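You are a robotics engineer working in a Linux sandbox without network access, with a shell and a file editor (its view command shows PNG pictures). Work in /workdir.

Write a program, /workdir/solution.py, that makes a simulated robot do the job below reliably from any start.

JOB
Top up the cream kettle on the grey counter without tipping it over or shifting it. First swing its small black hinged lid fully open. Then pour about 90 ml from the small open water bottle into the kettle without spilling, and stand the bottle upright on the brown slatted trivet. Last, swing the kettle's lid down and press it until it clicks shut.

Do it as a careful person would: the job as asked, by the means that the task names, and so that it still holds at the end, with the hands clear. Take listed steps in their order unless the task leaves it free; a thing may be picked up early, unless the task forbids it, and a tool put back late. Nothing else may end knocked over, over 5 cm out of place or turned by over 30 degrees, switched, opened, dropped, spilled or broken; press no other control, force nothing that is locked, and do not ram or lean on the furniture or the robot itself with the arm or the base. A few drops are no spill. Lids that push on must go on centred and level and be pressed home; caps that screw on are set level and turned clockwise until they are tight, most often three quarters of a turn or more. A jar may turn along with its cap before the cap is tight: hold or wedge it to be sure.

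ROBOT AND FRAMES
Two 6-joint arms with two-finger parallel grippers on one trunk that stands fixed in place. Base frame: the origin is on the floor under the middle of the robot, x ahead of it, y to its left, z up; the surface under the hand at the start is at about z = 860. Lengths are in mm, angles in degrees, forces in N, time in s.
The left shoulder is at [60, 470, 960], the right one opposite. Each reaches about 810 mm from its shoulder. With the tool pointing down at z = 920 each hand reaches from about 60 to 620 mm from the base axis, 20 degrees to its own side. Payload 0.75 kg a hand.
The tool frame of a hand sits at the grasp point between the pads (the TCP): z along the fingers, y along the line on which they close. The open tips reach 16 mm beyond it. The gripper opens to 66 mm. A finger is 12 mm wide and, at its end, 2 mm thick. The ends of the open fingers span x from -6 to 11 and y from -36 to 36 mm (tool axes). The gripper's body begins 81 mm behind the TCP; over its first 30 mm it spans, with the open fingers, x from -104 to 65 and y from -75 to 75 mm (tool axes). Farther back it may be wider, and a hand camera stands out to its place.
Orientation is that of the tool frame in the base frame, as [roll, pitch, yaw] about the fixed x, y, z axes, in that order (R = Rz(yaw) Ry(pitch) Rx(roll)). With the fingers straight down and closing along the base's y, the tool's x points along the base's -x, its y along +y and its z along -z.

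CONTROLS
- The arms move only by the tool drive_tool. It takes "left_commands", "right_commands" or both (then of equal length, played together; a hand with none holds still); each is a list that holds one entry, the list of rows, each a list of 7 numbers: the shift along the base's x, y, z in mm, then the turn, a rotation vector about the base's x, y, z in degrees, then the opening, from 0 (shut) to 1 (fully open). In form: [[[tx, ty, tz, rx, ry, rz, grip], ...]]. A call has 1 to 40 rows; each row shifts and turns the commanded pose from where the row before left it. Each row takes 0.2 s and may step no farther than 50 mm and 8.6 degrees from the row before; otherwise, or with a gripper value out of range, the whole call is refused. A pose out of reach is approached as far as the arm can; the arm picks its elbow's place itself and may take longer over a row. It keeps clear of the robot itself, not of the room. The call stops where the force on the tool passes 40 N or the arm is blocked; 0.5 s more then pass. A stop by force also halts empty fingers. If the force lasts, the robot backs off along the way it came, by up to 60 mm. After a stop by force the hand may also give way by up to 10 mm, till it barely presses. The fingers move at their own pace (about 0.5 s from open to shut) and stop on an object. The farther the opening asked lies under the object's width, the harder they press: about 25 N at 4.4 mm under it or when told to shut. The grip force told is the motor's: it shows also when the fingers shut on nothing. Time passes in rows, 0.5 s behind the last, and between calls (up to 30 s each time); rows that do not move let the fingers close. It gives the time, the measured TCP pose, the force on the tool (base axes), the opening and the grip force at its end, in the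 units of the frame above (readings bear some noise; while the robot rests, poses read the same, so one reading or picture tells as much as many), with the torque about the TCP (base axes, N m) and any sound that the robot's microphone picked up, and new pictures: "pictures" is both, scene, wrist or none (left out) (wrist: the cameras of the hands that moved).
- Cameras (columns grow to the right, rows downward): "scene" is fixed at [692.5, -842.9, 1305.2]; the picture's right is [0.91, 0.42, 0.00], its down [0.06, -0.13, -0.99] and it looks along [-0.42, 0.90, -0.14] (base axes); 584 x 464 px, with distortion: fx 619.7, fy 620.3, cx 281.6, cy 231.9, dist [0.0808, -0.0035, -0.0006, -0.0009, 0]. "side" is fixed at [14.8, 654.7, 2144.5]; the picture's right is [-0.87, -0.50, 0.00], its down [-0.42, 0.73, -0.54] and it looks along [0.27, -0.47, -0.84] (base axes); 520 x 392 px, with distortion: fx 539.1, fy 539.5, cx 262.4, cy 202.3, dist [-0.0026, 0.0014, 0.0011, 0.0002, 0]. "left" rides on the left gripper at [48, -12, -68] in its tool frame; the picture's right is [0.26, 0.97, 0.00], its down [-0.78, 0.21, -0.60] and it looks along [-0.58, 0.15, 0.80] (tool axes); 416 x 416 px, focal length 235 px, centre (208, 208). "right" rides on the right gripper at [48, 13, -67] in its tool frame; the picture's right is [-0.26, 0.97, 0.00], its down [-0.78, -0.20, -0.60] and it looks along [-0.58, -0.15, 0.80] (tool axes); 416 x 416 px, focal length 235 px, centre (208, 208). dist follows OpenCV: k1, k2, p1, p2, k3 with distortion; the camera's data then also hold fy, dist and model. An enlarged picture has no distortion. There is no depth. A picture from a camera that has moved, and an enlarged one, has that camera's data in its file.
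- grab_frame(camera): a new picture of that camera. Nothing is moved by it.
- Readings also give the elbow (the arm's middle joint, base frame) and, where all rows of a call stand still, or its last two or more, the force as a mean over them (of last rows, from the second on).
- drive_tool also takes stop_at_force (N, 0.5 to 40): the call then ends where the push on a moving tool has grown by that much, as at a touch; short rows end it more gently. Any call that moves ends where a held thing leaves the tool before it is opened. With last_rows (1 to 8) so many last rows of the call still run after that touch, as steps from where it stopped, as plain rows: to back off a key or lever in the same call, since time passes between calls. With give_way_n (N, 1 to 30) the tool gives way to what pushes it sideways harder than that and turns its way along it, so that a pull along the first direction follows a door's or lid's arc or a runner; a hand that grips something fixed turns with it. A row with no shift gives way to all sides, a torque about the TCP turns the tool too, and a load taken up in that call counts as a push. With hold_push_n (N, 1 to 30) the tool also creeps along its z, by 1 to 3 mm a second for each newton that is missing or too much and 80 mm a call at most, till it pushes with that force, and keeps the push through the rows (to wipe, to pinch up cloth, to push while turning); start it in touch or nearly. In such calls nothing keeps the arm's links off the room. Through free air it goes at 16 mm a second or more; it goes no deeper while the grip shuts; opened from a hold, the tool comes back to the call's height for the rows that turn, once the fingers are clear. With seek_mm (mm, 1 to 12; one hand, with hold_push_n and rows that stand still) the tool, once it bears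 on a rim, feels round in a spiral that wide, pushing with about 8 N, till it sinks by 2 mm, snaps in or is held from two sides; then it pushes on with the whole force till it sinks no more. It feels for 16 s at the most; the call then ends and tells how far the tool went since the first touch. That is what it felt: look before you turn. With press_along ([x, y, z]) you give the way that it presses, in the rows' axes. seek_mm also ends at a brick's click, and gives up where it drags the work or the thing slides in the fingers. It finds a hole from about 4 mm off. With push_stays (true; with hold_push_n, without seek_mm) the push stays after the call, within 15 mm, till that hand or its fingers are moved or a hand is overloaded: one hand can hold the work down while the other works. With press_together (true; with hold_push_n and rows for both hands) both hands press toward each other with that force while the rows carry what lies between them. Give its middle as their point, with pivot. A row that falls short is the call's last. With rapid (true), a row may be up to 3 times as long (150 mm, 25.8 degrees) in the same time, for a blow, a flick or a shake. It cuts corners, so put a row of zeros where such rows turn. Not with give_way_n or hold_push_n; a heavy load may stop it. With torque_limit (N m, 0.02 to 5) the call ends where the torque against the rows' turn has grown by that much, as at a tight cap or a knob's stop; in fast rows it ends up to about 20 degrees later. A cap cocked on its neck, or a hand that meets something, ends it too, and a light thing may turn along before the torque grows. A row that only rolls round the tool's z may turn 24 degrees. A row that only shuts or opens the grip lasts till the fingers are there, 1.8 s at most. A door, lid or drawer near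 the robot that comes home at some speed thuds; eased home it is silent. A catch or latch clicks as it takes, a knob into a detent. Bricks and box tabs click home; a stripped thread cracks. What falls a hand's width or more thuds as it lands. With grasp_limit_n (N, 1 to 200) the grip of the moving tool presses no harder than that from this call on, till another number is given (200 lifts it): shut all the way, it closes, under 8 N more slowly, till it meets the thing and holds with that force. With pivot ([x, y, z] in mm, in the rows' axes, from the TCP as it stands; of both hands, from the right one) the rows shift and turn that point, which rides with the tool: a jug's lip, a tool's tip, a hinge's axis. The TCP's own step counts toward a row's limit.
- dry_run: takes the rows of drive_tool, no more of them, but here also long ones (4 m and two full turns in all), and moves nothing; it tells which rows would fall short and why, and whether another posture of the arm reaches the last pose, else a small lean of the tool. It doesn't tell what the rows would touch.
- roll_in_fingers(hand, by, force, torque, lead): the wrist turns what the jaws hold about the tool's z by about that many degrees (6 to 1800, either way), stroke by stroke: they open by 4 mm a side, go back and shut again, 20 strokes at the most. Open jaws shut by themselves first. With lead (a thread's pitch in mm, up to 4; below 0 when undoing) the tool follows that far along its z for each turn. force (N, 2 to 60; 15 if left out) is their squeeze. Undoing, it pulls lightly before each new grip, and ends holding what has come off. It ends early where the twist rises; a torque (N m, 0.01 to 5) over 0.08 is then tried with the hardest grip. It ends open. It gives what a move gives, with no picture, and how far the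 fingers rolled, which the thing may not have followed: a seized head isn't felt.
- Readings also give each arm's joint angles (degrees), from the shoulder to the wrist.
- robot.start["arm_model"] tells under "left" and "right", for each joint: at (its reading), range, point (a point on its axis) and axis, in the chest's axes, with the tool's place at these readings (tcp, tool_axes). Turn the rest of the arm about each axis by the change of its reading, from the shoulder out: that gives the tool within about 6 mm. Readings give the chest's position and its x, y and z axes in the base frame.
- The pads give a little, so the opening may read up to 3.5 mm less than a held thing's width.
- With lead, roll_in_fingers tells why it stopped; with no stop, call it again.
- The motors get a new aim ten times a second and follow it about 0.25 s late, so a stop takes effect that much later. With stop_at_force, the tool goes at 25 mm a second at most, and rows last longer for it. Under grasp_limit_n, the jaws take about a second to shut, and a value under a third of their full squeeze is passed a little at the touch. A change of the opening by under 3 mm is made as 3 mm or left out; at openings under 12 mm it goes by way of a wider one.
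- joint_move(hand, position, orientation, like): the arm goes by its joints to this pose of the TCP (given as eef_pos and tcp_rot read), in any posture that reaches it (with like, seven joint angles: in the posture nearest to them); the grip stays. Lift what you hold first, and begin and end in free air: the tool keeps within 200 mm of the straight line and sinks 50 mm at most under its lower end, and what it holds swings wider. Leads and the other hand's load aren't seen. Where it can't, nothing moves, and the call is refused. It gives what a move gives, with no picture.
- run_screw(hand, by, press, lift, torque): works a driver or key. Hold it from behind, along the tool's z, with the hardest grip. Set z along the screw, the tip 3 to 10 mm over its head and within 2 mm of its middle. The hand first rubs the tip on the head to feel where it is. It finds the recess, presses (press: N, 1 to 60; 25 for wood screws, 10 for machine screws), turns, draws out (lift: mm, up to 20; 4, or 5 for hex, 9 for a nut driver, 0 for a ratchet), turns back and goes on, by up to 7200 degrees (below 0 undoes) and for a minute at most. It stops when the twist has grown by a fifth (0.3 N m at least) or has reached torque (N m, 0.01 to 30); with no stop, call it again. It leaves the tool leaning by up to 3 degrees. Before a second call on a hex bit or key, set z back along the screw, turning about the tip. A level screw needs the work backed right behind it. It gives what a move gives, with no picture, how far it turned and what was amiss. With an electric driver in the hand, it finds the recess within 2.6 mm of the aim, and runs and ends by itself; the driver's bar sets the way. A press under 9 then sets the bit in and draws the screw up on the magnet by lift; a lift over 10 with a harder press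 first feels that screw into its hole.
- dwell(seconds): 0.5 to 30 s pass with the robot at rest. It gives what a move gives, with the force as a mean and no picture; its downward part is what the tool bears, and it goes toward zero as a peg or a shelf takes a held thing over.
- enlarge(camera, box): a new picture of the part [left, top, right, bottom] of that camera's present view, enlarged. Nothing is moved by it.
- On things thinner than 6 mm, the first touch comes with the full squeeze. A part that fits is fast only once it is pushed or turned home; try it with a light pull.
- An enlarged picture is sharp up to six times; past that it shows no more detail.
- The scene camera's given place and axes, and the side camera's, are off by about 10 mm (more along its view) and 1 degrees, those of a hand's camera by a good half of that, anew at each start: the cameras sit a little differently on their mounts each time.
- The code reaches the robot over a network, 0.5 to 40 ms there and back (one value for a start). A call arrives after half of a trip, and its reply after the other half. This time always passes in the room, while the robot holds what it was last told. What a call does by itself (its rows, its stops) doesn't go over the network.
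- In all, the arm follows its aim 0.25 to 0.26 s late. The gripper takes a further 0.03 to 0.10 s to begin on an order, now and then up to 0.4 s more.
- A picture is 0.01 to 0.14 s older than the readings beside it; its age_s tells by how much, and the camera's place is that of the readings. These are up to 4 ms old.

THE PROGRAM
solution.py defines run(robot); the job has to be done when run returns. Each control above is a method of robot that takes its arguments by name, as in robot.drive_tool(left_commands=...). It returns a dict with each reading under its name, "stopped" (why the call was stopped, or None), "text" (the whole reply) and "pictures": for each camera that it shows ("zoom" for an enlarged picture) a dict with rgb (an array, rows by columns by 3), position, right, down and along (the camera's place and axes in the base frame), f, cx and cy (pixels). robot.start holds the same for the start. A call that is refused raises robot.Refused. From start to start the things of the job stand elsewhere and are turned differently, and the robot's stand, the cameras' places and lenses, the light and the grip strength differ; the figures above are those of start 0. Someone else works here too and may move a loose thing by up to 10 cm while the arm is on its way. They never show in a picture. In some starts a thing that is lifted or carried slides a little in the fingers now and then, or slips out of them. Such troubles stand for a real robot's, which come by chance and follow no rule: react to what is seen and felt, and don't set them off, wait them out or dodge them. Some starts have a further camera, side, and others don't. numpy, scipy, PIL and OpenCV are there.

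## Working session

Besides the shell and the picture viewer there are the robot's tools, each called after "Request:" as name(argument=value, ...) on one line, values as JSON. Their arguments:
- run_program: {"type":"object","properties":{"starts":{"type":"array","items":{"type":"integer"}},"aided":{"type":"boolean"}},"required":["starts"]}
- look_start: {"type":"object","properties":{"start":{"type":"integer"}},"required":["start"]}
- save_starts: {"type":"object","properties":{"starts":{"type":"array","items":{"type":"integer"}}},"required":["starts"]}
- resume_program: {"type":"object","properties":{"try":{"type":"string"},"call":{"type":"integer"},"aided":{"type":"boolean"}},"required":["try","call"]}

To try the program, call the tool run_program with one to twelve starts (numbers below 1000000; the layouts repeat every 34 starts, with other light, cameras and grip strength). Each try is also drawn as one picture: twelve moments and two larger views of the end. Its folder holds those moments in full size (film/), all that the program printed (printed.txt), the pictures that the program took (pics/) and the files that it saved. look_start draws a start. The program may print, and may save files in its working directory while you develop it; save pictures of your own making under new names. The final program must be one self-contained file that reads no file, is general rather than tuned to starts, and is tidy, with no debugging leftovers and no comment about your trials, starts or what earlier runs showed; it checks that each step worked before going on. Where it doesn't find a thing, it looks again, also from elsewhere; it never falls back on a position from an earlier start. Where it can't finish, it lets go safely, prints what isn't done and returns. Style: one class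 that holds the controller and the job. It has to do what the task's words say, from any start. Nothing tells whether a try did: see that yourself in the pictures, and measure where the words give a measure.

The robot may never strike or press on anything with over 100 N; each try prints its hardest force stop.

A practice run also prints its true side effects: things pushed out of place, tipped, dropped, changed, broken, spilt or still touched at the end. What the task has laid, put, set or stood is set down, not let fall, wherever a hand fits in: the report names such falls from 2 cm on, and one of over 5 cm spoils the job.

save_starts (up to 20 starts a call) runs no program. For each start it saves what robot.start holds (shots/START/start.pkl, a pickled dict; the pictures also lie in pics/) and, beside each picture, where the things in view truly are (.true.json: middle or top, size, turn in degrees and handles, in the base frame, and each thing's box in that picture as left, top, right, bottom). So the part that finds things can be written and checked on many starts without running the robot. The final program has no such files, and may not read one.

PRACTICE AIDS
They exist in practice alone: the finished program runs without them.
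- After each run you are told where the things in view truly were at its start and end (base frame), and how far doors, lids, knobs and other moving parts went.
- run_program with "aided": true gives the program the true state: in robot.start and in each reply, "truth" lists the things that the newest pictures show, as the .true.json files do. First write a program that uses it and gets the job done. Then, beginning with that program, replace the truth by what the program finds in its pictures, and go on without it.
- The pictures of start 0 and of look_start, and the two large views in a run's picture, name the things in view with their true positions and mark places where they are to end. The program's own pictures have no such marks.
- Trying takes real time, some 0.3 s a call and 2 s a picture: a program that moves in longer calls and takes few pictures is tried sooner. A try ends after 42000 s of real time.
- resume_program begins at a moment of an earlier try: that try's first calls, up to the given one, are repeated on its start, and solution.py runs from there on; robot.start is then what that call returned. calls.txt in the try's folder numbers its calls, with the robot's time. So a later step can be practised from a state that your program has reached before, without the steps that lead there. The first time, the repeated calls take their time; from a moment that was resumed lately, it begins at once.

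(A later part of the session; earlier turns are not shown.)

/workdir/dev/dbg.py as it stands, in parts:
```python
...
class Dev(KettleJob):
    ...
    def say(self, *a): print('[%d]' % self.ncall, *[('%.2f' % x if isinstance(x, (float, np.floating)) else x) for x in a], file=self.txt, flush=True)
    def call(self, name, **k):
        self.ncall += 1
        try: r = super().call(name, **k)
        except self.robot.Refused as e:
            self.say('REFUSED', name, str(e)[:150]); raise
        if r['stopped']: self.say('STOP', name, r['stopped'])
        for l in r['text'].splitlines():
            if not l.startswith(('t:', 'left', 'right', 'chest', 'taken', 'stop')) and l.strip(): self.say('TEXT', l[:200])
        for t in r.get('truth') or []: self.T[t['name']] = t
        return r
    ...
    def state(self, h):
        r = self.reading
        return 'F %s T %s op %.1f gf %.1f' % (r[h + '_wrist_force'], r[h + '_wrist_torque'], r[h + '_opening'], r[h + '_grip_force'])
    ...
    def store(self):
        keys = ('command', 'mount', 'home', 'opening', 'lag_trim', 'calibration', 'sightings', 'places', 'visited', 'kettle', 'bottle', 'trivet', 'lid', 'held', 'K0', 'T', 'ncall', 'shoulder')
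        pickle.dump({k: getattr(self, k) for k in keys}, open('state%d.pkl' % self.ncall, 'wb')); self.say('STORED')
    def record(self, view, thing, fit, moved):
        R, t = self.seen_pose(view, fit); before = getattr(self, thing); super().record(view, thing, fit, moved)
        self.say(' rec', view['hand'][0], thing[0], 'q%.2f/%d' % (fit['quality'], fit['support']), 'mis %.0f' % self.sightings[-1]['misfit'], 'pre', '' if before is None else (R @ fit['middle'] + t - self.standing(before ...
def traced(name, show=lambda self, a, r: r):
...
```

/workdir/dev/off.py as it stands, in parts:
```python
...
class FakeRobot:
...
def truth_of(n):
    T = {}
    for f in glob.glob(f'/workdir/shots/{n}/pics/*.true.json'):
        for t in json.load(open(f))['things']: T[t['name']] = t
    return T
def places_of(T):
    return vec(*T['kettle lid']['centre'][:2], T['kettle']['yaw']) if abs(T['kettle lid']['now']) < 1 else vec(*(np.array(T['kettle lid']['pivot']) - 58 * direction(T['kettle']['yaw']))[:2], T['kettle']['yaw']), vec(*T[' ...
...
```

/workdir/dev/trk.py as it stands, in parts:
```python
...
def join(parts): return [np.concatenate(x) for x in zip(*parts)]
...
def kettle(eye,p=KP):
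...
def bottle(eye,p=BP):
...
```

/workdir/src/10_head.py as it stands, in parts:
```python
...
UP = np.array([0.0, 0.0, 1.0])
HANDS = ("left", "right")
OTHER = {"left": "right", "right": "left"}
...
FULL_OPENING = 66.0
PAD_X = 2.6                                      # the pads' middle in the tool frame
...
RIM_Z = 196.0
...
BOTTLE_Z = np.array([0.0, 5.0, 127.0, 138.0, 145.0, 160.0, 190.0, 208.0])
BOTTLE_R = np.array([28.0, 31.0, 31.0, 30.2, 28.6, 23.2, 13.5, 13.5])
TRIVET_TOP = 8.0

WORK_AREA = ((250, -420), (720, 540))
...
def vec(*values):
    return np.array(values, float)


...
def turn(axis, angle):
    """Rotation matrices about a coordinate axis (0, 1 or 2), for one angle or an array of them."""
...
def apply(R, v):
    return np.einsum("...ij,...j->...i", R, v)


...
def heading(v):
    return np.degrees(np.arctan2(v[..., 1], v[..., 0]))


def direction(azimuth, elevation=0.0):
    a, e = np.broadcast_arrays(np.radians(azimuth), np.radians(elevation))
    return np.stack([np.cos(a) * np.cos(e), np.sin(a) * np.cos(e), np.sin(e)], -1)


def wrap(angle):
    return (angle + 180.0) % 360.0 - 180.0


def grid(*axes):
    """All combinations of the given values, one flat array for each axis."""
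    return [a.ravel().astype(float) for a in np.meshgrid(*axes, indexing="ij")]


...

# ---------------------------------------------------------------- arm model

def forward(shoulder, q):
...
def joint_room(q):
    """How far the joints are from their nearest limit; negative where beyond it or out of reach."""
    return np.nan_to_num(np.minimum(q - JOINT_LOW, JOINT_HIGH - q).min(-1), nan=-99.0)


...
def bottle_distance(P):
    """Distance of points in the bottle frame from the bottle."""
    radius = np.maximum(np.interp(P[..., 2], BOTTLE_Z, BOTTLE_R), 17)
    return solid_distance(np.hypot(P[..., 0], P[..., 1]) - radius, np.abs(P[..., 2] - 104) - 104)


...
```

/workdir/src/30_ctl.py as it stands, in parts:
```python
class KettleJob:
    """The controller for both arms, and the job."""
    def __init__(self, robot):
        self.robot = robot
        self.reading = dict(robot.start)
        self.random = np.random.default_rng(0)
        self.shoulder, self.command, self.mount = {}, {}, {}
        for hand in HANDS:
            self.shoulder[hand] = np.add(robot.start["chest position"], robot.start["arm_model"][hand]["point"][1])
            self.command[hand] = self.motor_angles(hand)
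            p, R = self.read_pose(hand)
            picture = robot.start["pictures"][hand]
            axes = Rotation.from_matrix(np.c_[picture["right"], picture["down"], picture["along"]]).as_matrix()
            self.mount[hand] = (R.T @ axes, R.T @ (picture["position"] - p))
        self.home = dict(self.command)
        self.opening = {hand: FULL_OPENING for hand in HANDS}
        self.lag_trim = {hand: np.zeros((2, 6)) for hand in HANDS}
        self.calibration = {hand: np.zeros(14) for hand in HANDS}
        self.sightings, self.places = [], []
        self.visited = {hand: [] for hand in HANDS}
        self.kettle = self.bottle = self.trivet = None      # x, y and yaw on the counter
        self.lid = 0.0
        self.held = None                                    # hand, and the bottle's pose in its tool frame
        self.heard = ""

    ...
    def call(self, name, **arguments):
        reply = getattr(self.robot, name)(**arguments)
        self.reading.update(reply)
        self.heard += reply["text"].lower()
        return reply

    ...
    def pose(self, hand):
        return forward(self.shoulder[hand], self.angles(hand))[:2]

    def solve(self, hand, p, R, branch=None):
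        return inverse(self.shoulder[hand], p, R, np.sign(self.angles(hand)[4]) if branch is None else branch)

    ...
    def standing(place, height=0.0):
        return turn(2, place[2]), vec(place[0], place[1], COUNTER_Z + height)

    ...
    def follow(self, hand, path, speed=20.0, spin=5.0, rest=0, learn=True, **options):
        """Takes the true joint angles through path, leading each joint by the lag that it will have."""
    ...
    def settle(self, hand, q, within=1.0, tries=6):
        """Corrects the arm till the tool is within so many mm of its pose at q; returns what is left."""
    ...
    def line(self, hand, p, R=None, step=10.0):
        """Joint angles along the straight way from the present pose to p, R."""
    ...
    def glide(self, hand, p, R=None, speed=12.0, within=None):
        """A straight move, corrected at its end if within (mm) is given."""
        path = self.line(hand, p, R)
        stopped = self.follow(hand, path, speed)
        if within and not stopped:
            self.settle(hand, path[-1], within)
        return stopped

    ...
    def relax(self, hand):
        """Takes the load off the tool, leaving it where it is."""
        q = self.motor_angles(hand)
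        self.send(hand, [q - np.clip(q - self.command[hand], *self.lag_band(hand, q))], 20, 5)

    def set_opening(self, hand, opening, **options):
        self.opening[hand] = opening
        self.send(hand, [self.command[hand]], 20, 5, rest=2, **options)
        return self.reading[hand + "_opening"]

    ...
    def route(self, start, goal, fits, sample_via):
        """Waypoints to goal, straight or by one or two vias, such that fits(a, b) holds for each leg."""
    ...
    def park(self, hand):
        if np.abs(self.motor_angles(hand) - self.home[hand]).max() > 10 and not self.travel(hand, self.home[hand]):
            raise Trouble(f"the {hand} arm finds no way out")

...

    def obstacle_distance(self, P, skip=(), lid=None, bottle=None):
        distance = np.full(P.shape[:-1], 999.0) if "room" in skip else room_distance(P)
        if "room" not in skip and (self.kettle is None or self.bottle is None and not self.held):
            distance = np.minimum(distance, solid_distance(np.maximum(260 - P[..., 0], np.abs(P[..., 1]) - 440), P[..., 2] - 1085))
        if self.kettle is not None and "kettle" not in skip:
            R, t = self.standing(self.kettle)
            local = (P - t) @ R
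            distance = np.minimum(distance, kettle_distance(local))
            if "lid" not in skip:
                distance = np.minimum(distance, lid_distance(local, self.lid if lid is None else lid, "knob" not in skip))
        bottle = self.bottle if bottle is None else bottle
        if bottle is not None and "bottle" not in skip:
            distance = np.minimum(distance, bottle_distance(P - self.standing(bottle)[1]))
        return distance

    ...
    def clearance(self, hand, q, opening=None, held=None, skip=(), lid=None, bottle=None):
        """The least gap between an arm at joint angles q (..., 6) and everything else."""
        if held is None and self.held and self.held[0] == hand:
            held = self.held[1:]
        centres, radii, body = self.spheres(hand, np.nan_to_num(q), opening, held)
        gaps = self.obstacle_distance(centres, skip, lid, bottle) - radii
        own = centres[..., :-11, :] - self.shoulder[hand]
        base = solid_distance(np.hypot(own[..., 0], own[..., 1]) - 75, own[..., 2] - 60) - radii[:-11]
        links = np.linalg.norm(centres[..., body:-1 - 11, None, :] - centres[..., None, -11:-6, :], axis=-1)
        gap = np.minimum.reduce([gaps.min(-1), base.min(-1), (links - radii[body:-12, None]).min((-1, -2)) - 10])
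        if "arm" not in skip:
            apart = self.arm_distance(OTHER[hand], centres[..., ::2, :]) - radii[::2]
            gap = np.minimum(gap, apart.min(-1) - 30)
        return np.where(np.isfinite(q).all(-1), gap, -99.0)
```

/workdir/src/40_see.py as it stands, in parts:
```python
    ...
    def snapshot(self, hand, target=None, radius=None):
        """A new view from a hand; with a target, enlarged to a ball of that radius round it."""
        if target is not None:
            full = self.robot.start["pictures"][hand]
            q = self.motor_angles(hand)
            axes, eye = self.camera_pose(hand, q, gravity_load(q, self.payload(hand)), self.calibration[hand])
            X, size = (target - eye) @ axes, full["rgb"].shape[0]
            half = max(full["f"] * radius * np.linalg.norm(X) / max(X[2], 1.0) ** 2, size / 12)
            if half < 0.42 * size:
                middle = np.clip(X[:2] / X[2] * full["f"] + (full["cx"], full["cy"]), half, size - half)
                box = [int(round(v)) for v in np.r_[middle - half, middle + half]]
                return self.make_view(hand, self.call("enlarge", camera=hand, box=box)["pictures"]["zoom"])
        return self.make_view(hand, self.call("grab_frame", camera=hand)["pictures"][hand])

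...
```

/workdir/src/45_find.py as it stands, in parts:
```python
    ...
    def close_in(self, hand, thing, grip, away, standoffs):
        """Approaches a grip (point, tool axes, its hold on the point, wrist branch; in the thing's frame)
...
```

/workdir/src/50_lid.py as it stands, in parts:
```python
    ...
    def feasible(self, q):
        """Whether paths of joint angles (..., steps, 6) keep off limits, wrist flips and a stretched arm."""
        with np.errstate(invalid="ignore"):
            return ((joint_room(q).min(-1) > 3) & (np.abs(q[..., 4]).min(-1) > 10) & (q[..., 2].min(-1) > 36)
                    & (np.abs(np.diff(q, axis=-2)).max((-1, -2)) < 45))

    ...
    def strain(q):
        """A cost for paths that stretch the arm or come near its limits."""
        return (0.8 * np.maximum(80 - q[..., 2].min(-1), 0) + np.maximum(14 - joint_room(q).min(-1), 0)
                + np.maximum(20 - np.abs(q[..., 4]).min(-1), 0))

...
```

Request:
run_program(starts=[90,0], aided=true)

```text
start 90: the program ran to its end; ended at 177 s after 132 calls; force stops 0; side effects: none; picture: runs/017_start90/film.png
truly, at the start (base frame, mm): kettle lid middle [435.0, -45.0, 1059.0], turned to -0.0 degrees (shut 0.0, open 82.0); small water bottle middle [364.0, 156.0, 964.0], turned 170.0 degrees; kettle middle [435.0, -73.0, 958.0], turned -89.0 degrees; metal trivet middle [308.0, 282.0, 864.0], turned 178.0 degrees; paper cup middle [360.0, 650.0, 890.0], turned 0.0 degrees; coffee cup middle [526.0, -510.0, 888.0], turned -110.0 degrees; coffee pot middle [489.0, -672.0, 918.0], turned -110.0 degrees; bottle cap middle [500.0, 785.0, 1159.0], turned -10.0 degrees; plastic beaker middle [500.0, 785.0, 1145.0], turned 5.0 degrees;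 bottle cap middle [550.0, 380.0, 867.0], turned 0.0 degrees; right hot plate heat dial middle [603.0, -565.0, 903.0], turned to 210.0 degrees (shut 210.0, open 0.0); tall water bottle middle [500.0, 785.0, 1006.0], turned -10.0 degrees; left hot plate heat dial middle [603.0, -335.0, 903.0], turned to 210.0 degrees (shut 210.0, open 0.0)
truly, at the end (base frame, mm): kettle lid middle [432.0, -43.0, 1059.0], turned to -0.0 degrees (shut 0.0, open 82.0); small water bottle middle [364.0, 156.0, 964.0], turned 170.0 degrees; kettle middle [432.0, -71.0, 958.0], turned -87.0 degrees; metal trivet middle [308.0, 282.0, 864.0], turned 178.0 degrees; paper cup middle [360.0, 650.0, 890.0], turned 0.0 degrees; coffee cup middle [526.0, -510.0, 888.0], turned -110.0 degrees; coffee pot middle [489.0, -672.0, 918.0], turned -110.0 degrees; bottle cap middle [500.0, 785.0, 1159.0], turned -10.0 degrees; plastic beaker middle [500.0, 785.0, 1145.0], turned 5.0 degrees; bottle cap middle [550.0, 380.0, 867.0], turned 0.0 degrees; right hot plate heat dial middle [603.0, -565.0, 903.0], turned to 210.0 degrees (shut 210.0, open 0.0); left hot plate heat dial middle [603.0, -335.0, 903.0], turned to 210.0 degrees (shut 210.0, open 0.0); tall water bottle middle [500.0, 785.0, 1006.0], turned -10.0 degrees
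truly, parts that move: kettle lid turns from 0 (shut) to 82 (open) degrees: -0 at the start, -0 to 82 on the way, -0 at the end; right hot plate heat dial turns from 210 (shut) to 0 (open) degrees: 210 at the start, 210 to 210 on the way, 210 at the end; left hot plate heat dial turns from 210 (shut) to 0 (open) degrees: 210 at the start, 210 to 210 on the way, 210 at the end; kettle switch turns from 0 (shut) to 14 (open) degrees: -0 at the start, -0 to -0 on the way, 0 at the end; wide glazed door handle turns from 0 (shut) to 35 (open) degrees: -0 at the start, -0 to -0 on the way, -0 at the end; near wall cupboard door turns from 0 (shut) to 100 (open) degrees: 0 at the start, 0 to 0 on the way, 0 at the end

start 0: the program ran to its end; ended at 189 s after 146 calls; force stops 0; side effects: none; picture: runs/017_start0/film.png
truly, at the start (base frame, mm): kettle lid middle [423.0, -88.0, 1059.0], turned to -0.0 degrees (shut 0.0, open 82.0); small water bottle middle [582.0, 151.0, 964.0], turned 112.0 degrees; kettle middle [443.0, -68.0, 958.0], turned 46.0 degrees; metal trivet middle [405.0, 226.0, 864.0], turned -137.0 degrees; paper cup middle [360.0, 650.0, 890.0], turned 0.0 degrees; coffee cup middle [526.0, -510.0, 888.0], turned -110.0 degrees; coffee pot middle [489.0, -672.0, 918.0], turned -110.0 degrees; bottle cap middle [500.0, 785.0, 1159.0], turned -10.0 degrees; plastic beaker middle [500.0, 785.0, 1145.0], turned 5.0 degrees; bottle cap middle [550.0, 380.0, 867.0], turned 0.0 degrees; right hot plate heat dial middle [603.0, -565.0, 903.0], turned to 210.0 degrees (shut 210.0, open 0.0); tall water bottle middle [500.0, 785.0, 1006.0], turned -10.0 degrees; left hot plate heat dial middle [603.0, -335.0, 903.0], turned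 to 210.0 degrees (shut 210.0, open 0.0)
truly, at the end (base frame, mm): kettle lid middle [420.0, -89.0, 1059.0], turned to -0.0 degrees (shut 0.0, open 82.0); small water bottle middle [582.0, 151.0, 964.0], turned 112.0 degrees; kettle middle [440.0, -70.0, 958.0], turned 44.0 degrees; metal trivet middle [405.0, 226.0, 864.0], turned -137.0 degrees; paper cup middle [360.0, 650.0, 890.0], turned 0.0 degrees; coffee cup middle [526.0, -510.0, 888.0], turned -110.0 degrees; coffee pot middle [489.0, -672.0, 918.0], turned -110.0 degrees; bottle cap middle [500.0, 785.0, 1159.0], turned -10.0 degrees; plastic beaker middle [500.0, 785.0, 1145.0], turned 5.0 degrees; bottle cap middle [550.0, 380.0, 867.0], turned 0.0 degrees; right hot plate heat dial middle [603.0, -565.0, 903.0], turned to 210.0 degrees (shut 210.0, open 0.0); tall water bottle middle [500.0, 785.0, 1006.0], turned -10.0 degrees; left hot plate heat dial middle [603.0, -335.0, 903.0], turned to 210.0 degrees (shut 210.0, open 0.0); wide glazed door handle middle [395.0, -868.0, 994.0], turned to -0.0 degrees (shut 0.0, open 35.0)
truly, parts that move: kettle lid turns from 0 (shut) to 82 (open) degrees: -0 at the start, -0 to 81.7 on the way, -0 at the end; right hot plate heat dial turns from 210 (shut) to 0 (open) degrees: 210 at the start, 210 to 210 on the way, 210 at the end; left hot plate heat dial turns from 210 (shut) to 0 (open) degrees: 210 at the start, 210 to 210 on the way, 210 at the end; kettle switch turns from 0 (shut) to 14 (open) degrees: -0 at the start, -0 to -0 on the way, 0 at the end; wide glazed door handle turns from 0 (shut) to 35 (open) degrees: -0 at the start, -0 to -0 on the way, -0 at the end; near wall cupboard door turns from 0 (shut) to 100 (open) degrees: 0 at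 the start, 0 to 0 on the way, 0 at the end; counter top drawer slides from 0 (shut) to 384 (open) mm: 0 at the start, 0 to 0 on the way, 0 at the end
```

```bash
cd /workdir; cut -c1-150 runs/017_start90/dev.txt; sed -n '/survey/,$p' runs/017_start0/dev.txt | cut -c1-150
```

```text
[17]  rec r k q0.72/149 mis 0 pre  err [25.  -5.2 -5.3] 
[17]  rec r k q0.75/146 mis 5 pre [-16.  32.  37.] err [-12.6  17.5  -0.1] 
[17]  rec r k q0.74/127 mis 3 pre [19.  7. 20.] err [-14.2  17.2   0.8] 
[17]  rec r k q0.65/108 mis 2 pre [ 28.  -7. -16.] err [-13.7  18.2   0.8] 
[17]  rec r k q0.71/131 mis 1 pre [24. -6.  6.] err [-13.9  18.3   0.7] 
[17]  rec r k q0.67/150 mis 6 pre [  5. -29. -24.] err [-14.3  17.6   0.9] 
[22]  rec l k q0.87/162 mis 0 pre [ 17. -18.   2.] err [-8.8 12.6  0.2] 
[24]  rec l k q0.82/141 mis 4 pre [-20. -14.  -1.] err [-2.   5.1 -0.6] 
[27]  rec l k q0.81/119 mis 1 pre [3. 2. 2.] err [-2.7  5.3 -0.4] 
[32]  rec l k q0.86/111 mis 6 pre [-2. -1.  0.] err [-2.6  5.  -0.4] 
[39]  rec l b q0.86/122 mis 1 pre  err [-2.7  1.8  0. ] MOVED
[39]  rec l b q0.86/117 mis 1 pre [ 3. -8.  6.] err [-3.3  1.3  0. ] 
[41] search_trivet 0.86 [  -7.    1. -178.]
[45]  rec l b q0.87/120 mis 0 pre [ 1. -0.  1.] err [-2.9  1.   0. ] 
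[48]  rec l b q0.84/120 mis 1 pre [ 3.  3. -2.] err [-2.3  0.8  0. ] 
[51]  rec l b q0.85/117 mis 2 pre [1. 2. 2.] err [-2.2  1.1  0. ] 
[53] survey [ 0.5 -0.4  0.3 -0.6  0.1  1. ] [-1.9 -0.6  0.3  4.   1.9 -4.1] TRUE lid -0.0 kshift [0. 0. 0.] tilt 0
[53] STORED
[53] plan_lever right 125
[57]  rec r k q0.65/66 mis 6 pre [-1.  2. -1.] err [-2.   3.2 -0.6] 
[59]  rec r k q0.60/59 mis 12 pre [-2.  0. -4.] err [-2.7  2.5 -0.6] 
[59] close_in [-1.2  0.2 -3.1]
[65] pinch_knob F [1.2, -5.2, 5.9] T [-0.17, -0.08, 0.49] op 20.0 gf 32.9
[77]  rec r k q0.79/117 mis 17 pre [ 2. -0.  2.] err [-2.1  1.8  0.3] 
[77] measure_lid 2.25 TRUE lid 2.9 kshift [-0.5  1.  -1. ] tilt 0
[77] plan_swing right 340.00 [-50.  10.] -1.00
[83]  rec r k q0.58/81 mis 12 pre [-1. -0. -2.] err [-2.3  1.8  0.2] 
[88]  rec r k q0.55/45 mis 11 pre [-1. -0.  3.] err [-2.1  2.1  0.1] 
[88] close_in [-0.6  1.9  1.3]
[92] pinch_knob F [-7.1, -9.8, 0.1] T [0.08, 0.23, 0.2] op 22.5 gf 32.7
[103]  rec r k q0.71/107 mis 27 pre [-4.  2.  2.] err [-0.7  0.5 -1.8] 
[103] measure_lid 86.00 TRUE lid 81.9 kshift [-2.5  2.   1. ] tilt 0
[106] STORED
[106] plan_swing right 160.00 [-10.  50.] -1.00
[112]  rec r k q0.90/77 mis 32 pre [-1.  7.  6.] err [-0.7  0.5 -1.8] 
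[114]  rec r k q0.59/42 mis 8 pre [-2.  0.  4.] err [-0.8  0.2 -1.7] 
[114] close_in [ 0.9 -0.5  2.2]
[119] pinch_knob F [4.4, 2.7, 7.3] T [-0.15, -0.15, -0.27] op 22.8 gf 32.9
[123] TEXT heard: click
[130]  rec r k q0.78/113 mis 16 pre [-1.  0.  1.] err [ 0.8  0.2 -2.7] 
[130] measure_lid -0.50 TRUE lid -0.0 kshift [-4.  2.  2.] tilt 0
[52] survey [-0.8  0.3 -0.2  4.9  0.6 -1.5] [-0.4  0.2 -0.4  1.6  0.2 -4.7] TRUE lid -0.0 kshift [0. 0. 0.] tilt 0
[52] STORED
[52] plan_lever right 15
[56]  rec r k q0.69/80 mis 1 pre [-2.  0. -1.] err [ 1.4  2.2 -0.1] 
[60]  rec r k q0.68/56 mis 1 pre [-2. -1.  0.] err [ 1.4  2.2 -0.1] 
[60] close_in [-0.5 -0.2  0.2]
[67] pinch_knob F [0.3, 1.8, 1.5] T [0.3, -0.33, -0.33] op 16.3 gf 25.1
[79]  rec r k q0.86/80 mis 7 pre [-2. -1.  0.] err [ 2.6  3.3 -0.9] 
[79] measure_lid 4.50 TRUE lid 2.9 kshift [-1.6 -1.3  1. ] tilt 0
[79] plan_swing left 60.00 [-80. -80.] -1.00
[86]  rec l k q0.68/73 mis 3 pre [ 1.  1. -0.] err [ 3.1  3.2 -1. ] 
[89]  rec l k q0.67/63 mis 3 pre [0. 1. 1.] err [ 3.4  3.4 -1.1] 
[89] close_in [-0.2  1.   0.1]
[101] pinch_knob F [3.0, -4.1, 3.0] T [0.09, -0.01, -0.02] op 22.8 gf 25.3
[110] TEXT 1.39 times; it has an f, cx and cy of its own
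[110]  rec l k q0.80/132 mis 30 pre [-5.  1.  0.] err [1.9 3.7 0.1] 
[110] measure_lid 84.00 TRUE lid 81.7 kshift [-1. -1.  0.] tilt 0
[113] STORED
[113] plan_swing left 60.00 [-80. -80.] -1.00
[116] REFUSED joint_move it found no way there; nothing moved
[117] REFUSED joint_move it found no way there; nothing moved
[118] REFUSED joint_move it found no way there; nothing moved
[118] travel FAILED
[118] close_in NONE
[121] TEXT 1.39 times; it has an f, cx and cy of its own
[121]  rec l k q0.80/132 mis 20 pre [-4.  2.  1.] err [1.8 3.8 0.1] 
[121] measure_lid 86.00 TRUE lid 81.7 kshift [-1. -1.  0.] tilt 0
[121] plan_swing left 110.00 [-70. -70.] 1.00
[126]  rec l k q0.68/73 mis 22 pre [2. 2. 1.] err [1.2 4.  0.2] 
[128]  rec l k q0.55/52 mis 17 pre [2. 3. 2.] err [0.8 4.3 0.3] 
[128] close_in [2.8 3.9 0.7]
[132] pinch_knob F [-15.2, 13.1, -0.4] T [0.22, -0.13, 0.16] op 22.8 gf 24.7
[136] TEXT heard: click
[144]  rec l k q0.84/111 mis 10 pre [-3. -1.  1.] err [3.6 4.9 2.2] 
[144] measure_lid -1.50 TRUE lid -0.0 kshift [-3.7 -1.3 -2. ] tilt 0
```

```bash
cd /workdir; sed -n '104,108p' runs/017_start90/calls.txt | cut -c1-120; python3 - <<'EOF'
s=open('src/10_head.py').read()
s=s.replace('''TRIVET_TOP = 8.0
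''','''LIP = (11.0, 208.0)                              # radius and height of the edge that the water runs over
GRIP_HEIGHT = 96.0
BOTTLE_HOLD = np.array([PAD_X, 0.0, -7.0])       # where a held bottle's axis crosses the pads
CARRY_HEIGHT = 50.0
TRIVET_TOP = 8.0
''')
s=s.replace('''# ---------------------------------------------------------------- arm model
''','''def bottle_grip(pitch):
    """The bottle's pose in the tool frame, for a tool that points down by pitch."""
    R = turn(1, 90.0 + pitch).T
    return R, BOTTLE_HOLD - GRIP_HEIGHT * R[:, 2]


def pour_poses(opening, azimuth, side, tilts):
    """Poses of the bottle that tilts toward azimuth over the kettle's opening, held from azimuth + side."""
    toward = direction(azimuth)
    back, height = np.interp(tilts, (0, 55), (140, 10)), np.interp(tilts, (0, 58, 80, 95, 110), (68, 68, 44, 30, 24))
    tilted = turn(2, azimuth) @ turn(1, tilts)
    lip = opening - back[..., None] * toward + height[..., None] * UP
    return tilted @ turn(2, side), lip - tilted @ vec(LIP[0], 0, LIP[1])


def water_below(tilt, level=None):
    """Millilitres in the bottle up to a level on its axis; without one, all that it holds at this tilt."""
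    z, (sine, cosine) = np.arange(0.5, LIP[1]), (math.sin(math.radians(tilt)), math.cos(math.radians(tilt)))
    radius = np.interp(z, BOTTLE_Z, BOTTLE_R) - 0.5
    surface = LIP[1] * cosine - LIP[0] * sine if level is None else level * cosine
    u = np.clip((z * cosine - surface) / (radius * sine + 0.3), -1, 1)
    return float((radius ** 2 * (np.arccos(u) - u * np.sqrt(1 - u ** 2))).sum() / 1000)


# ---------------------------------------------------------------- arm model
''')
open('src/10_head.py','w').write(s)
s=open('src/30_ctl.py').read()
s=s.replace('self.shoulder, self.command, self.mount = {}, {}, {}','self.shoulder, self.command, self.mount, self.lens = {}, {}, {}, {}')
s=s.replace('''            self.mount[hand] = (R.T @ axes, R.T @ (picture["position"] - p))
''','''            self.mount[hand] = (R.T @ axes, R.T @ (picture["position"] - p))
            self.lens[hand] = (len(picture["rgb"]), picture["f"], vec(picture["cx"], picture["cy"]))
''')
s=s.replace('''self.heard += reply["text"].lower()''','''self.heard += " ".join(line for line in reply["text"].splitlines() if line.startswith("heard"))''')
open('src/30_ctl.py','w').write(s)
s=open('src/40_see.py').read()
s=s.replace('''            full = self.robot.start["pictures"][hand]
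''','''            size, f, centre = self.lens[hand]
''').replace('''X, size = (target - eye) @ axes, full["rgb"].shape[0]''','X = (target - eye) @ axes').replace('full["f"]','f').replace('(full["cx"], full["cy"])','centre')
open('src/40_see.py','w').write(s)
s=open('dev/dbg.py').read()
s=s.replace("'shoulder')","'shoulder', 'lens')")
s=s.replace('''    def record(self''','''    @classmethod
    def load(cls, robot, path):
        self = cls.__new__(cls); self.log = []; self.trace = []; self.txt = open('dev.txt', 'w'); self.tag = ''; self.heard = ''
        self.robot = robot; self.reading = dict(robot.start); self.random = np.random.default_rng(0)
        self.lens = {h: (416, 235.0, vec(208, 208)) for h in HANDS}
        self.__dict__.update(pickle.load(open(path, 'rb'))); return self
    def record(self''')
s=s.replace("self.say('TEXT', l[:200])","self.say('TEXT', l[:200]) if 'times;' not in l else 0")
s+='''traced('plan_stand', lambda s, a, r: None)
traced('plan_pour', lambda s, a, r: None)
for n in ('pick', 'put', 'carry'): traced(n, lambda s, a, r: (r, s.state(s.held[0]) if s.held else ''))
'''
open('dev/dbg.py','w').write(s)
EOF
cat > src/60_bottle.py <<'EOF'

    # ------------------------------------------------------------ handling the bottle

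    def holding(self, hand, held, R, t):
        """Joint angles that bring a bottle, held so, to the poses R, t."""
        R = R @ held[0].T
        return self.solve(hand, t - apply(R, held[1]), R, -1)

    def bottle_pose(self):
        hand, R, t = self.held
        p, axes = self.pose(hand)
        return axes @ R, axes @ t + p

    def plan_stand(self, hand, held, foot):
        """Cost and heading of the best way for a hand to hold a bottle that stands at foot, and to leave it."""
        headings = heading(foot - self.shoulder[hand]) + np.arange(-110, 111, 5.0)
        R = turn(2, headings)[:, None]
        way = np.array([(0, 0, 0), (0, 0, 40), (0, 0, 80), (-55, 0, 80), (-115, 0, 80)])
        q = self.holding(hand, held, R, foot + apply(R, way))
        good = self.feasible(q)
        if not good.any():
            return math.inf, None
        q, headings = q[good], headings[good]
        gap = self.clearance(hand, q, FULL_OPENING, skip=("bottle", "arm", "load")).min(1)
        cost = np.where(gap > 14, self.strain(q) + 0.1 * np.abs(q[:, 0, 3]) + np.maximum(35 - gap, 0), math.inf)
        return cost.min(), headings[cost.argmin()]

    def kettle_opening(self):
        R, t = self.standing(self.kettle)
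        return R @ vec(-4, 0, RIM_Z) + t

    def plan_pour(self, hand, held):
        """Cost, azimuth and side of the best way to pour with a hand."""
        azimuth, side = grid(self.kettle[2] + np.arange(-130, 131, 10), (-120, -105, -90, -75, -60, 60, 75, 90, 105, 120))
        tilts = vec(0, 15, 30, 45, 58, 70, 80, 90, 102)
        q = self.holding(hand, held, *pour_poses(self.kettle_opening(), azimuth[:, None], side[:, None], tilts))
        good = self.feasible(q)
        if not good.any():
            return math.inf, None, None
        q, azimuth, side = q[good], azimuth[good], side[good]
        gap = self.clearance(hand, q, FULL_OPENING, held, skip=("bottle", "arm")).min(1)
        cost = np.where(gap > 8, self.strain(q) + 0.2 * np.abs(np.abs(side) - 90) + 2 * np.maximum(16 - gap, 0)
                        + 0.08 * np.abs(wrap(azimuth - self.kettle[2])) + 0.05 * np.abs(q[:, -1, 3]), math.inf)
        return cost.min(), azimuth[cost.argmin()], side[cost.argmin()]

    def pick(self, hand, pitch):
        """Takes the standing bottle. It barely fits between the fingers, so they go round its neck and
        slide down from there."""
        held = bottle_grip(pitch)
        cost, facing = self.plan_stand(hand, held, self.standing(self.bottle)[1])
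        if cost == math.inf:
            return False
        self.park(OTHER[hand])
        axes = turn(2, facing) @ held[0].T
        shift = self.close_in(hand, "bottle", ((GRIP_HEIGHT + 80) * UP, axes, BOTTLE_HOLD, -1), -direction(facing), (115, 55))
        if shift is None:
            return False
        p = self.standing(self.bottle, GRIP_HEIGHT)[1] + shift - axes @ BOTTLE_HOLD
        self.glide(hand, p + 80 * UP, axes, 10, 1.5)
        self.glide(hand, p + 45 * UP, axes, 10, 1.0)
        self.glide(hand, p, axes, 8)
        if not 52 < self.set_opening(hand, 0, grasp_limit_n=BOTTLE_SQUEEZE) < 64.5:
            self.let_go(hand)
            return False
        now, axes = self.pose(hand)
        upright = turn(2, facing)
        self.held = (hand, axes.T @ upright, BOTTLE_HOLD - (GRIP_HEIGHT + now[2] - p[2]) * axes.T @ UP)
        self.glide(hand, now + CARRY_HEIGHT * UP, speed=8)
        return True

    def let_go(self, hand):
        """Opens the fingers round a standing bottle and leaves it, up to its neck and then back."""
        self.relax(hand)
        self.set_opening(hand, FULL_OPENING, grasp_limit_n=200)
        self.held = None
        p, R = self.pose(hand)
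        self.glide(hand, p + 80 * UP, R, 10)
        self.glide(hand, p + 80 * UP - 100 * direction(heading(R[:, 2])), R, 20)

    def carry(self, foot, facing):
        """Takes the held bottle, upright, to foot, round what is in the way."""
        hand, held = self.held[0], self.held[1:]

        def path_of(a, b):
            places = np.linspace(a, b, int(np.abs((b - a) / (14, 14, 14, 4)).max()) + 3)
            return places, self.holding(hand, held, turn(2, places[:, 3]), places[:, :3])

        def fits(a, b):
            places, q = path_of(a, b)
            if not (joint_room(q).min() > 0 and np.abs(q[:, 4]).min() > 6 and np.abs(np.diff(q, axis=0)).max() < 25):
                return False
            need = np.minimum.reduce([np.full(len(q), 25.0)] + [
                room - 2 + 0.2 * np.abs(places - end).max(1) for end, room in zip(ends, rooms)])
            return (self.clearance(hand, q, FULL_OPENING, skip=("bottle",)) > need).all()

        def sample_via(place, spread):
            via = place + spread * self.random.normal(size=4) * vec(70, 70, 0, 30)
            return via + vec(0, 0, 40 * spread * self.random.exponential(), 0)

        R, t = self.bottle_pose()
        radial = heading(foot - self.shoulder[hand])
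        ends = np.array([np.r_[t, radial + wrap(heading(R[:, 0]) - radial)], np.r_[foot, radial + wrap(facing - radial)]])
        rooms = self.clearance(hand, self.holding(hand, held, turn(2, ends[:, 3]), ends[:, :3]), FULL_OPENING, skip=("bottle",))
        waypoints = self.route(*ends, fits, sample_via)
        if waypoints is None:
            return False
        for a, b in zip([ends[0]] + waypoints, waypoints):
            if self.follow(hand, path_of(a, b)[1], 18, 4):
                return False
        return True

    def put(self, foot, facing):
        """Lowers the held bottle, from above foot, till it stands there, and lets go."""
        hand, held = self.held[0], self.held[1:]
        R = turn(2, facing)
        path = self.holding(hand, held, R, foot + np.linspace(CARRY_HEIGHT, 12, 5)[:, None] * UP)
        self.follow(hand, path, 10)
        self.settle(hand, path[-1], 2.0)
        for height in np.arange(8, -21, -3.0):
            q = self.holding(hand, held, R, foot + height * UP)
            if self.follow(hand, q, 3, learn=False) or height < 3 and self.bottle_pose()[1][2] - foot[2] > height + 4:
                break
        self.bottle = np.r_[self.bottle_pose()[1][:2], 0]
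        self.let_go(hand)
EOF
python3 - <<'EOF'
s=open('/workdir/src/10_head.py').read()
s=s.replace('CARRY_HEIGHT = 50.0\n','BOTTLE_SQUEEZE = 40.0\nCARRY_HEIGHT = 50.0\n'); open('/workdir/src/10_head.py','w').write(s)
s=open('/workdir/src/30_ctl.py').read()
s=s.replace('if held is None and self.held and self.held[0] == hand:','if held is None and self.held and self.held[0] == hand and "load" not in skip:')
s=s.replace('''        bottle = self.bottle if bottle is None else bottle
        if bottle is not None and "bottle" not in skip:
            distance = np.minimum(distance, bottle_distance(P - self.standing(bottle)[1]))''','''        if self.bottle is not None and not self.held and "bottle" not in skip:
            distance = np.minimum(distance, bottle_distance(P - self.standing(self.bottle)[1]))''')
s=s.replace('def obstacle_distance(self, P, skip=(), lid=None, bottle=None)','def obstacle_distance(self, P, skip=(), lid=None)').replace('skip=(), lid=None, bottle=None)','skip=())').replace('self.obstacle_distance(centres, skip, lid, bottle)','self.obstacle_distance(centres, skip)')
open('/workdir/src/30_ctl.py','w').write(s)
EOF
cat > /tmp/p5.py <<'EOF'
exec(open('/workdir/dev/off.py').read()); import time
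print([(t,round(water_below(t))) for t in range(60,111,5)],[round(water_below(0,l)) for l in (20,55,100,208)])
for n in range(34):
    d=KettleJob(FakeRobot(n)); d.kettle,d.bottle,d.trivet=places_of(truth_of(n)); d.lid=82; s='%2d'%n; t0=time.time()
    for h in HANDS:
        c=np.array([(d.plan_stand(h,g,d.standing(d.bottle)[1])[0],d.plan_pour(h,g)[0],d.plan_stand(h,g,d.standing(d.trivet,8)[1])[0]) for g in map(bottle_grip,(5,15,25))])
        s+=' '+h[0]+' '+' '.join('/'.join('-' if x>999 else '%d'%x for x in r) for r in c)
    print(s)
print(time.time()-t0)
EOF
python3 /tmp/p5.py
```

```text
104 136.6 s joint_move
105 138.5 s joint_move
106 140.3 s joint_move
107 142.7 s joint_move
108 144.7 s joint_move
[(60, 475), (65, 464), (70, 445), (75, 410), (80, 341), (85, 236), (90, 128), (95, 40), (100, 7), (105, 0), (110, 0)] [57, 159, 291, 490]
 0 l 9/19/5 4/-/4 8/-/5 r -/20/- -/-/- -/-/-
 1 l 9/-/5 4/-/4 7/-/5 r 24/-/8 24/-/16 36/-/28
 2 l 12/-/5 14/-/4 25/-/5 r -/-/- -/-/- -/-/-
 3 l 55/-/4 -/-/1 -/-/5 r 9/-/36 3/-/46 7/-/-
 4 l 22/-/1 23/-/4 34/-/8 r 33/-/3 35/-/4 48/-/8
 5 l 9/-/12 4/-/8 7/-/7 r 9/18/- 5/35/- 17/-/-
 6 l 9/-/6 1/-/5 5/-/5 r 9/18/- 4/-/- 8/-/-
 7 l 9/-/2 4/-/1 8/-/5 r -/21/- -/24/- -/25/-
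 8 l 9/18/- 0/-/27 5/-/14 r -/18/- -/-/- -/-/-
 9 l 9/-/6 7/-/5 18/-/5 r 16/19/- 15/38/- 23/54/-
10 l 9/-/5 4/-/4 8/-/5 r -/22/5 -/29/14 -/45/26
11 l 9/-/6 4/-/5 8/-/5 r 9/19/21 4/-/29 9/-/42
12 l 11/20/- 2/-/- 5/-/- r -/42/- -/-/- -/-/-
13 l 9/24/5 4/-/3 7/-/5 r 39/20/39 39/-/49 46/-/-
14 l 9/19/6 4/-/4 8/-/5 r -/44/- -/-/- -/-/-
15 l 9/18/12 2/-/7 6/-/7 r -/18/23 -/-/31 -/-/45
16 l 9/-/2 4/-/1 8/-/5 r -/-/2 -/-/11 -/-/23
17 l 14/19/6 4/-/5 5/-/5 r 30/32/- 30/61/- 43/-/-
18 l 9/-/6 2/-/5 6/-/5 r 9/-/- 4/-/- 10/-/-
19 l 16/-/5 17/-/4 28/-/5 r 64/17/- -/-/- -/-/-
20 l 33/-/1 32/-/2 47/-/6 r 52/20/- 58/-/- -/-/-
21 l 9/-/4 4/-/1 8/-/5 r 9/-/8 3/-/17 7/-/28
22 l 13/19/26 3/-/13 5/-/9 r 16/20/- 16/-/- 28/-/-
23 l 14/17/- 5/-/- 6/-/- r 13/-/- 15/-/- 26/-/-
24 l 9/18/- 0/-/- 5/-/- r -/19/- -/-/- -/-/-
25 l 9/-/1 4/-/2 8/-/6 r 9/-/21 2/-/29 6/-/42
26 l 9/-/8 4/-/6 8/-/6 r -/-/- -/-/- -/-/-
27 l 9/-/5 6/-/3 18/-/5 r -/-/- -/-/- -/-/-
28 l 11/27/- 1/-/- 5/-/18 r -/58/- -/-/- -/-/-
29 l 9/-/5 4/-/3 8/-/5 r 9/-/35 4/-/44 7/-/-
30 l 9/-/4 4/-/1 8/-/5 r 22/18/- 22/30/- 34/-/-
31 l 9/-/7 4/-/6 7/-/6 r 54/23/- 68/22/- -/33/-
32 l 13/19/- 3/-/- 5/-/- r -/19/- -/-/- -/-/-
33 l 9/34/18 2/-/11 6/-/8 r -/18/- -/-/- -/-/-
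0.055197715759277344
```

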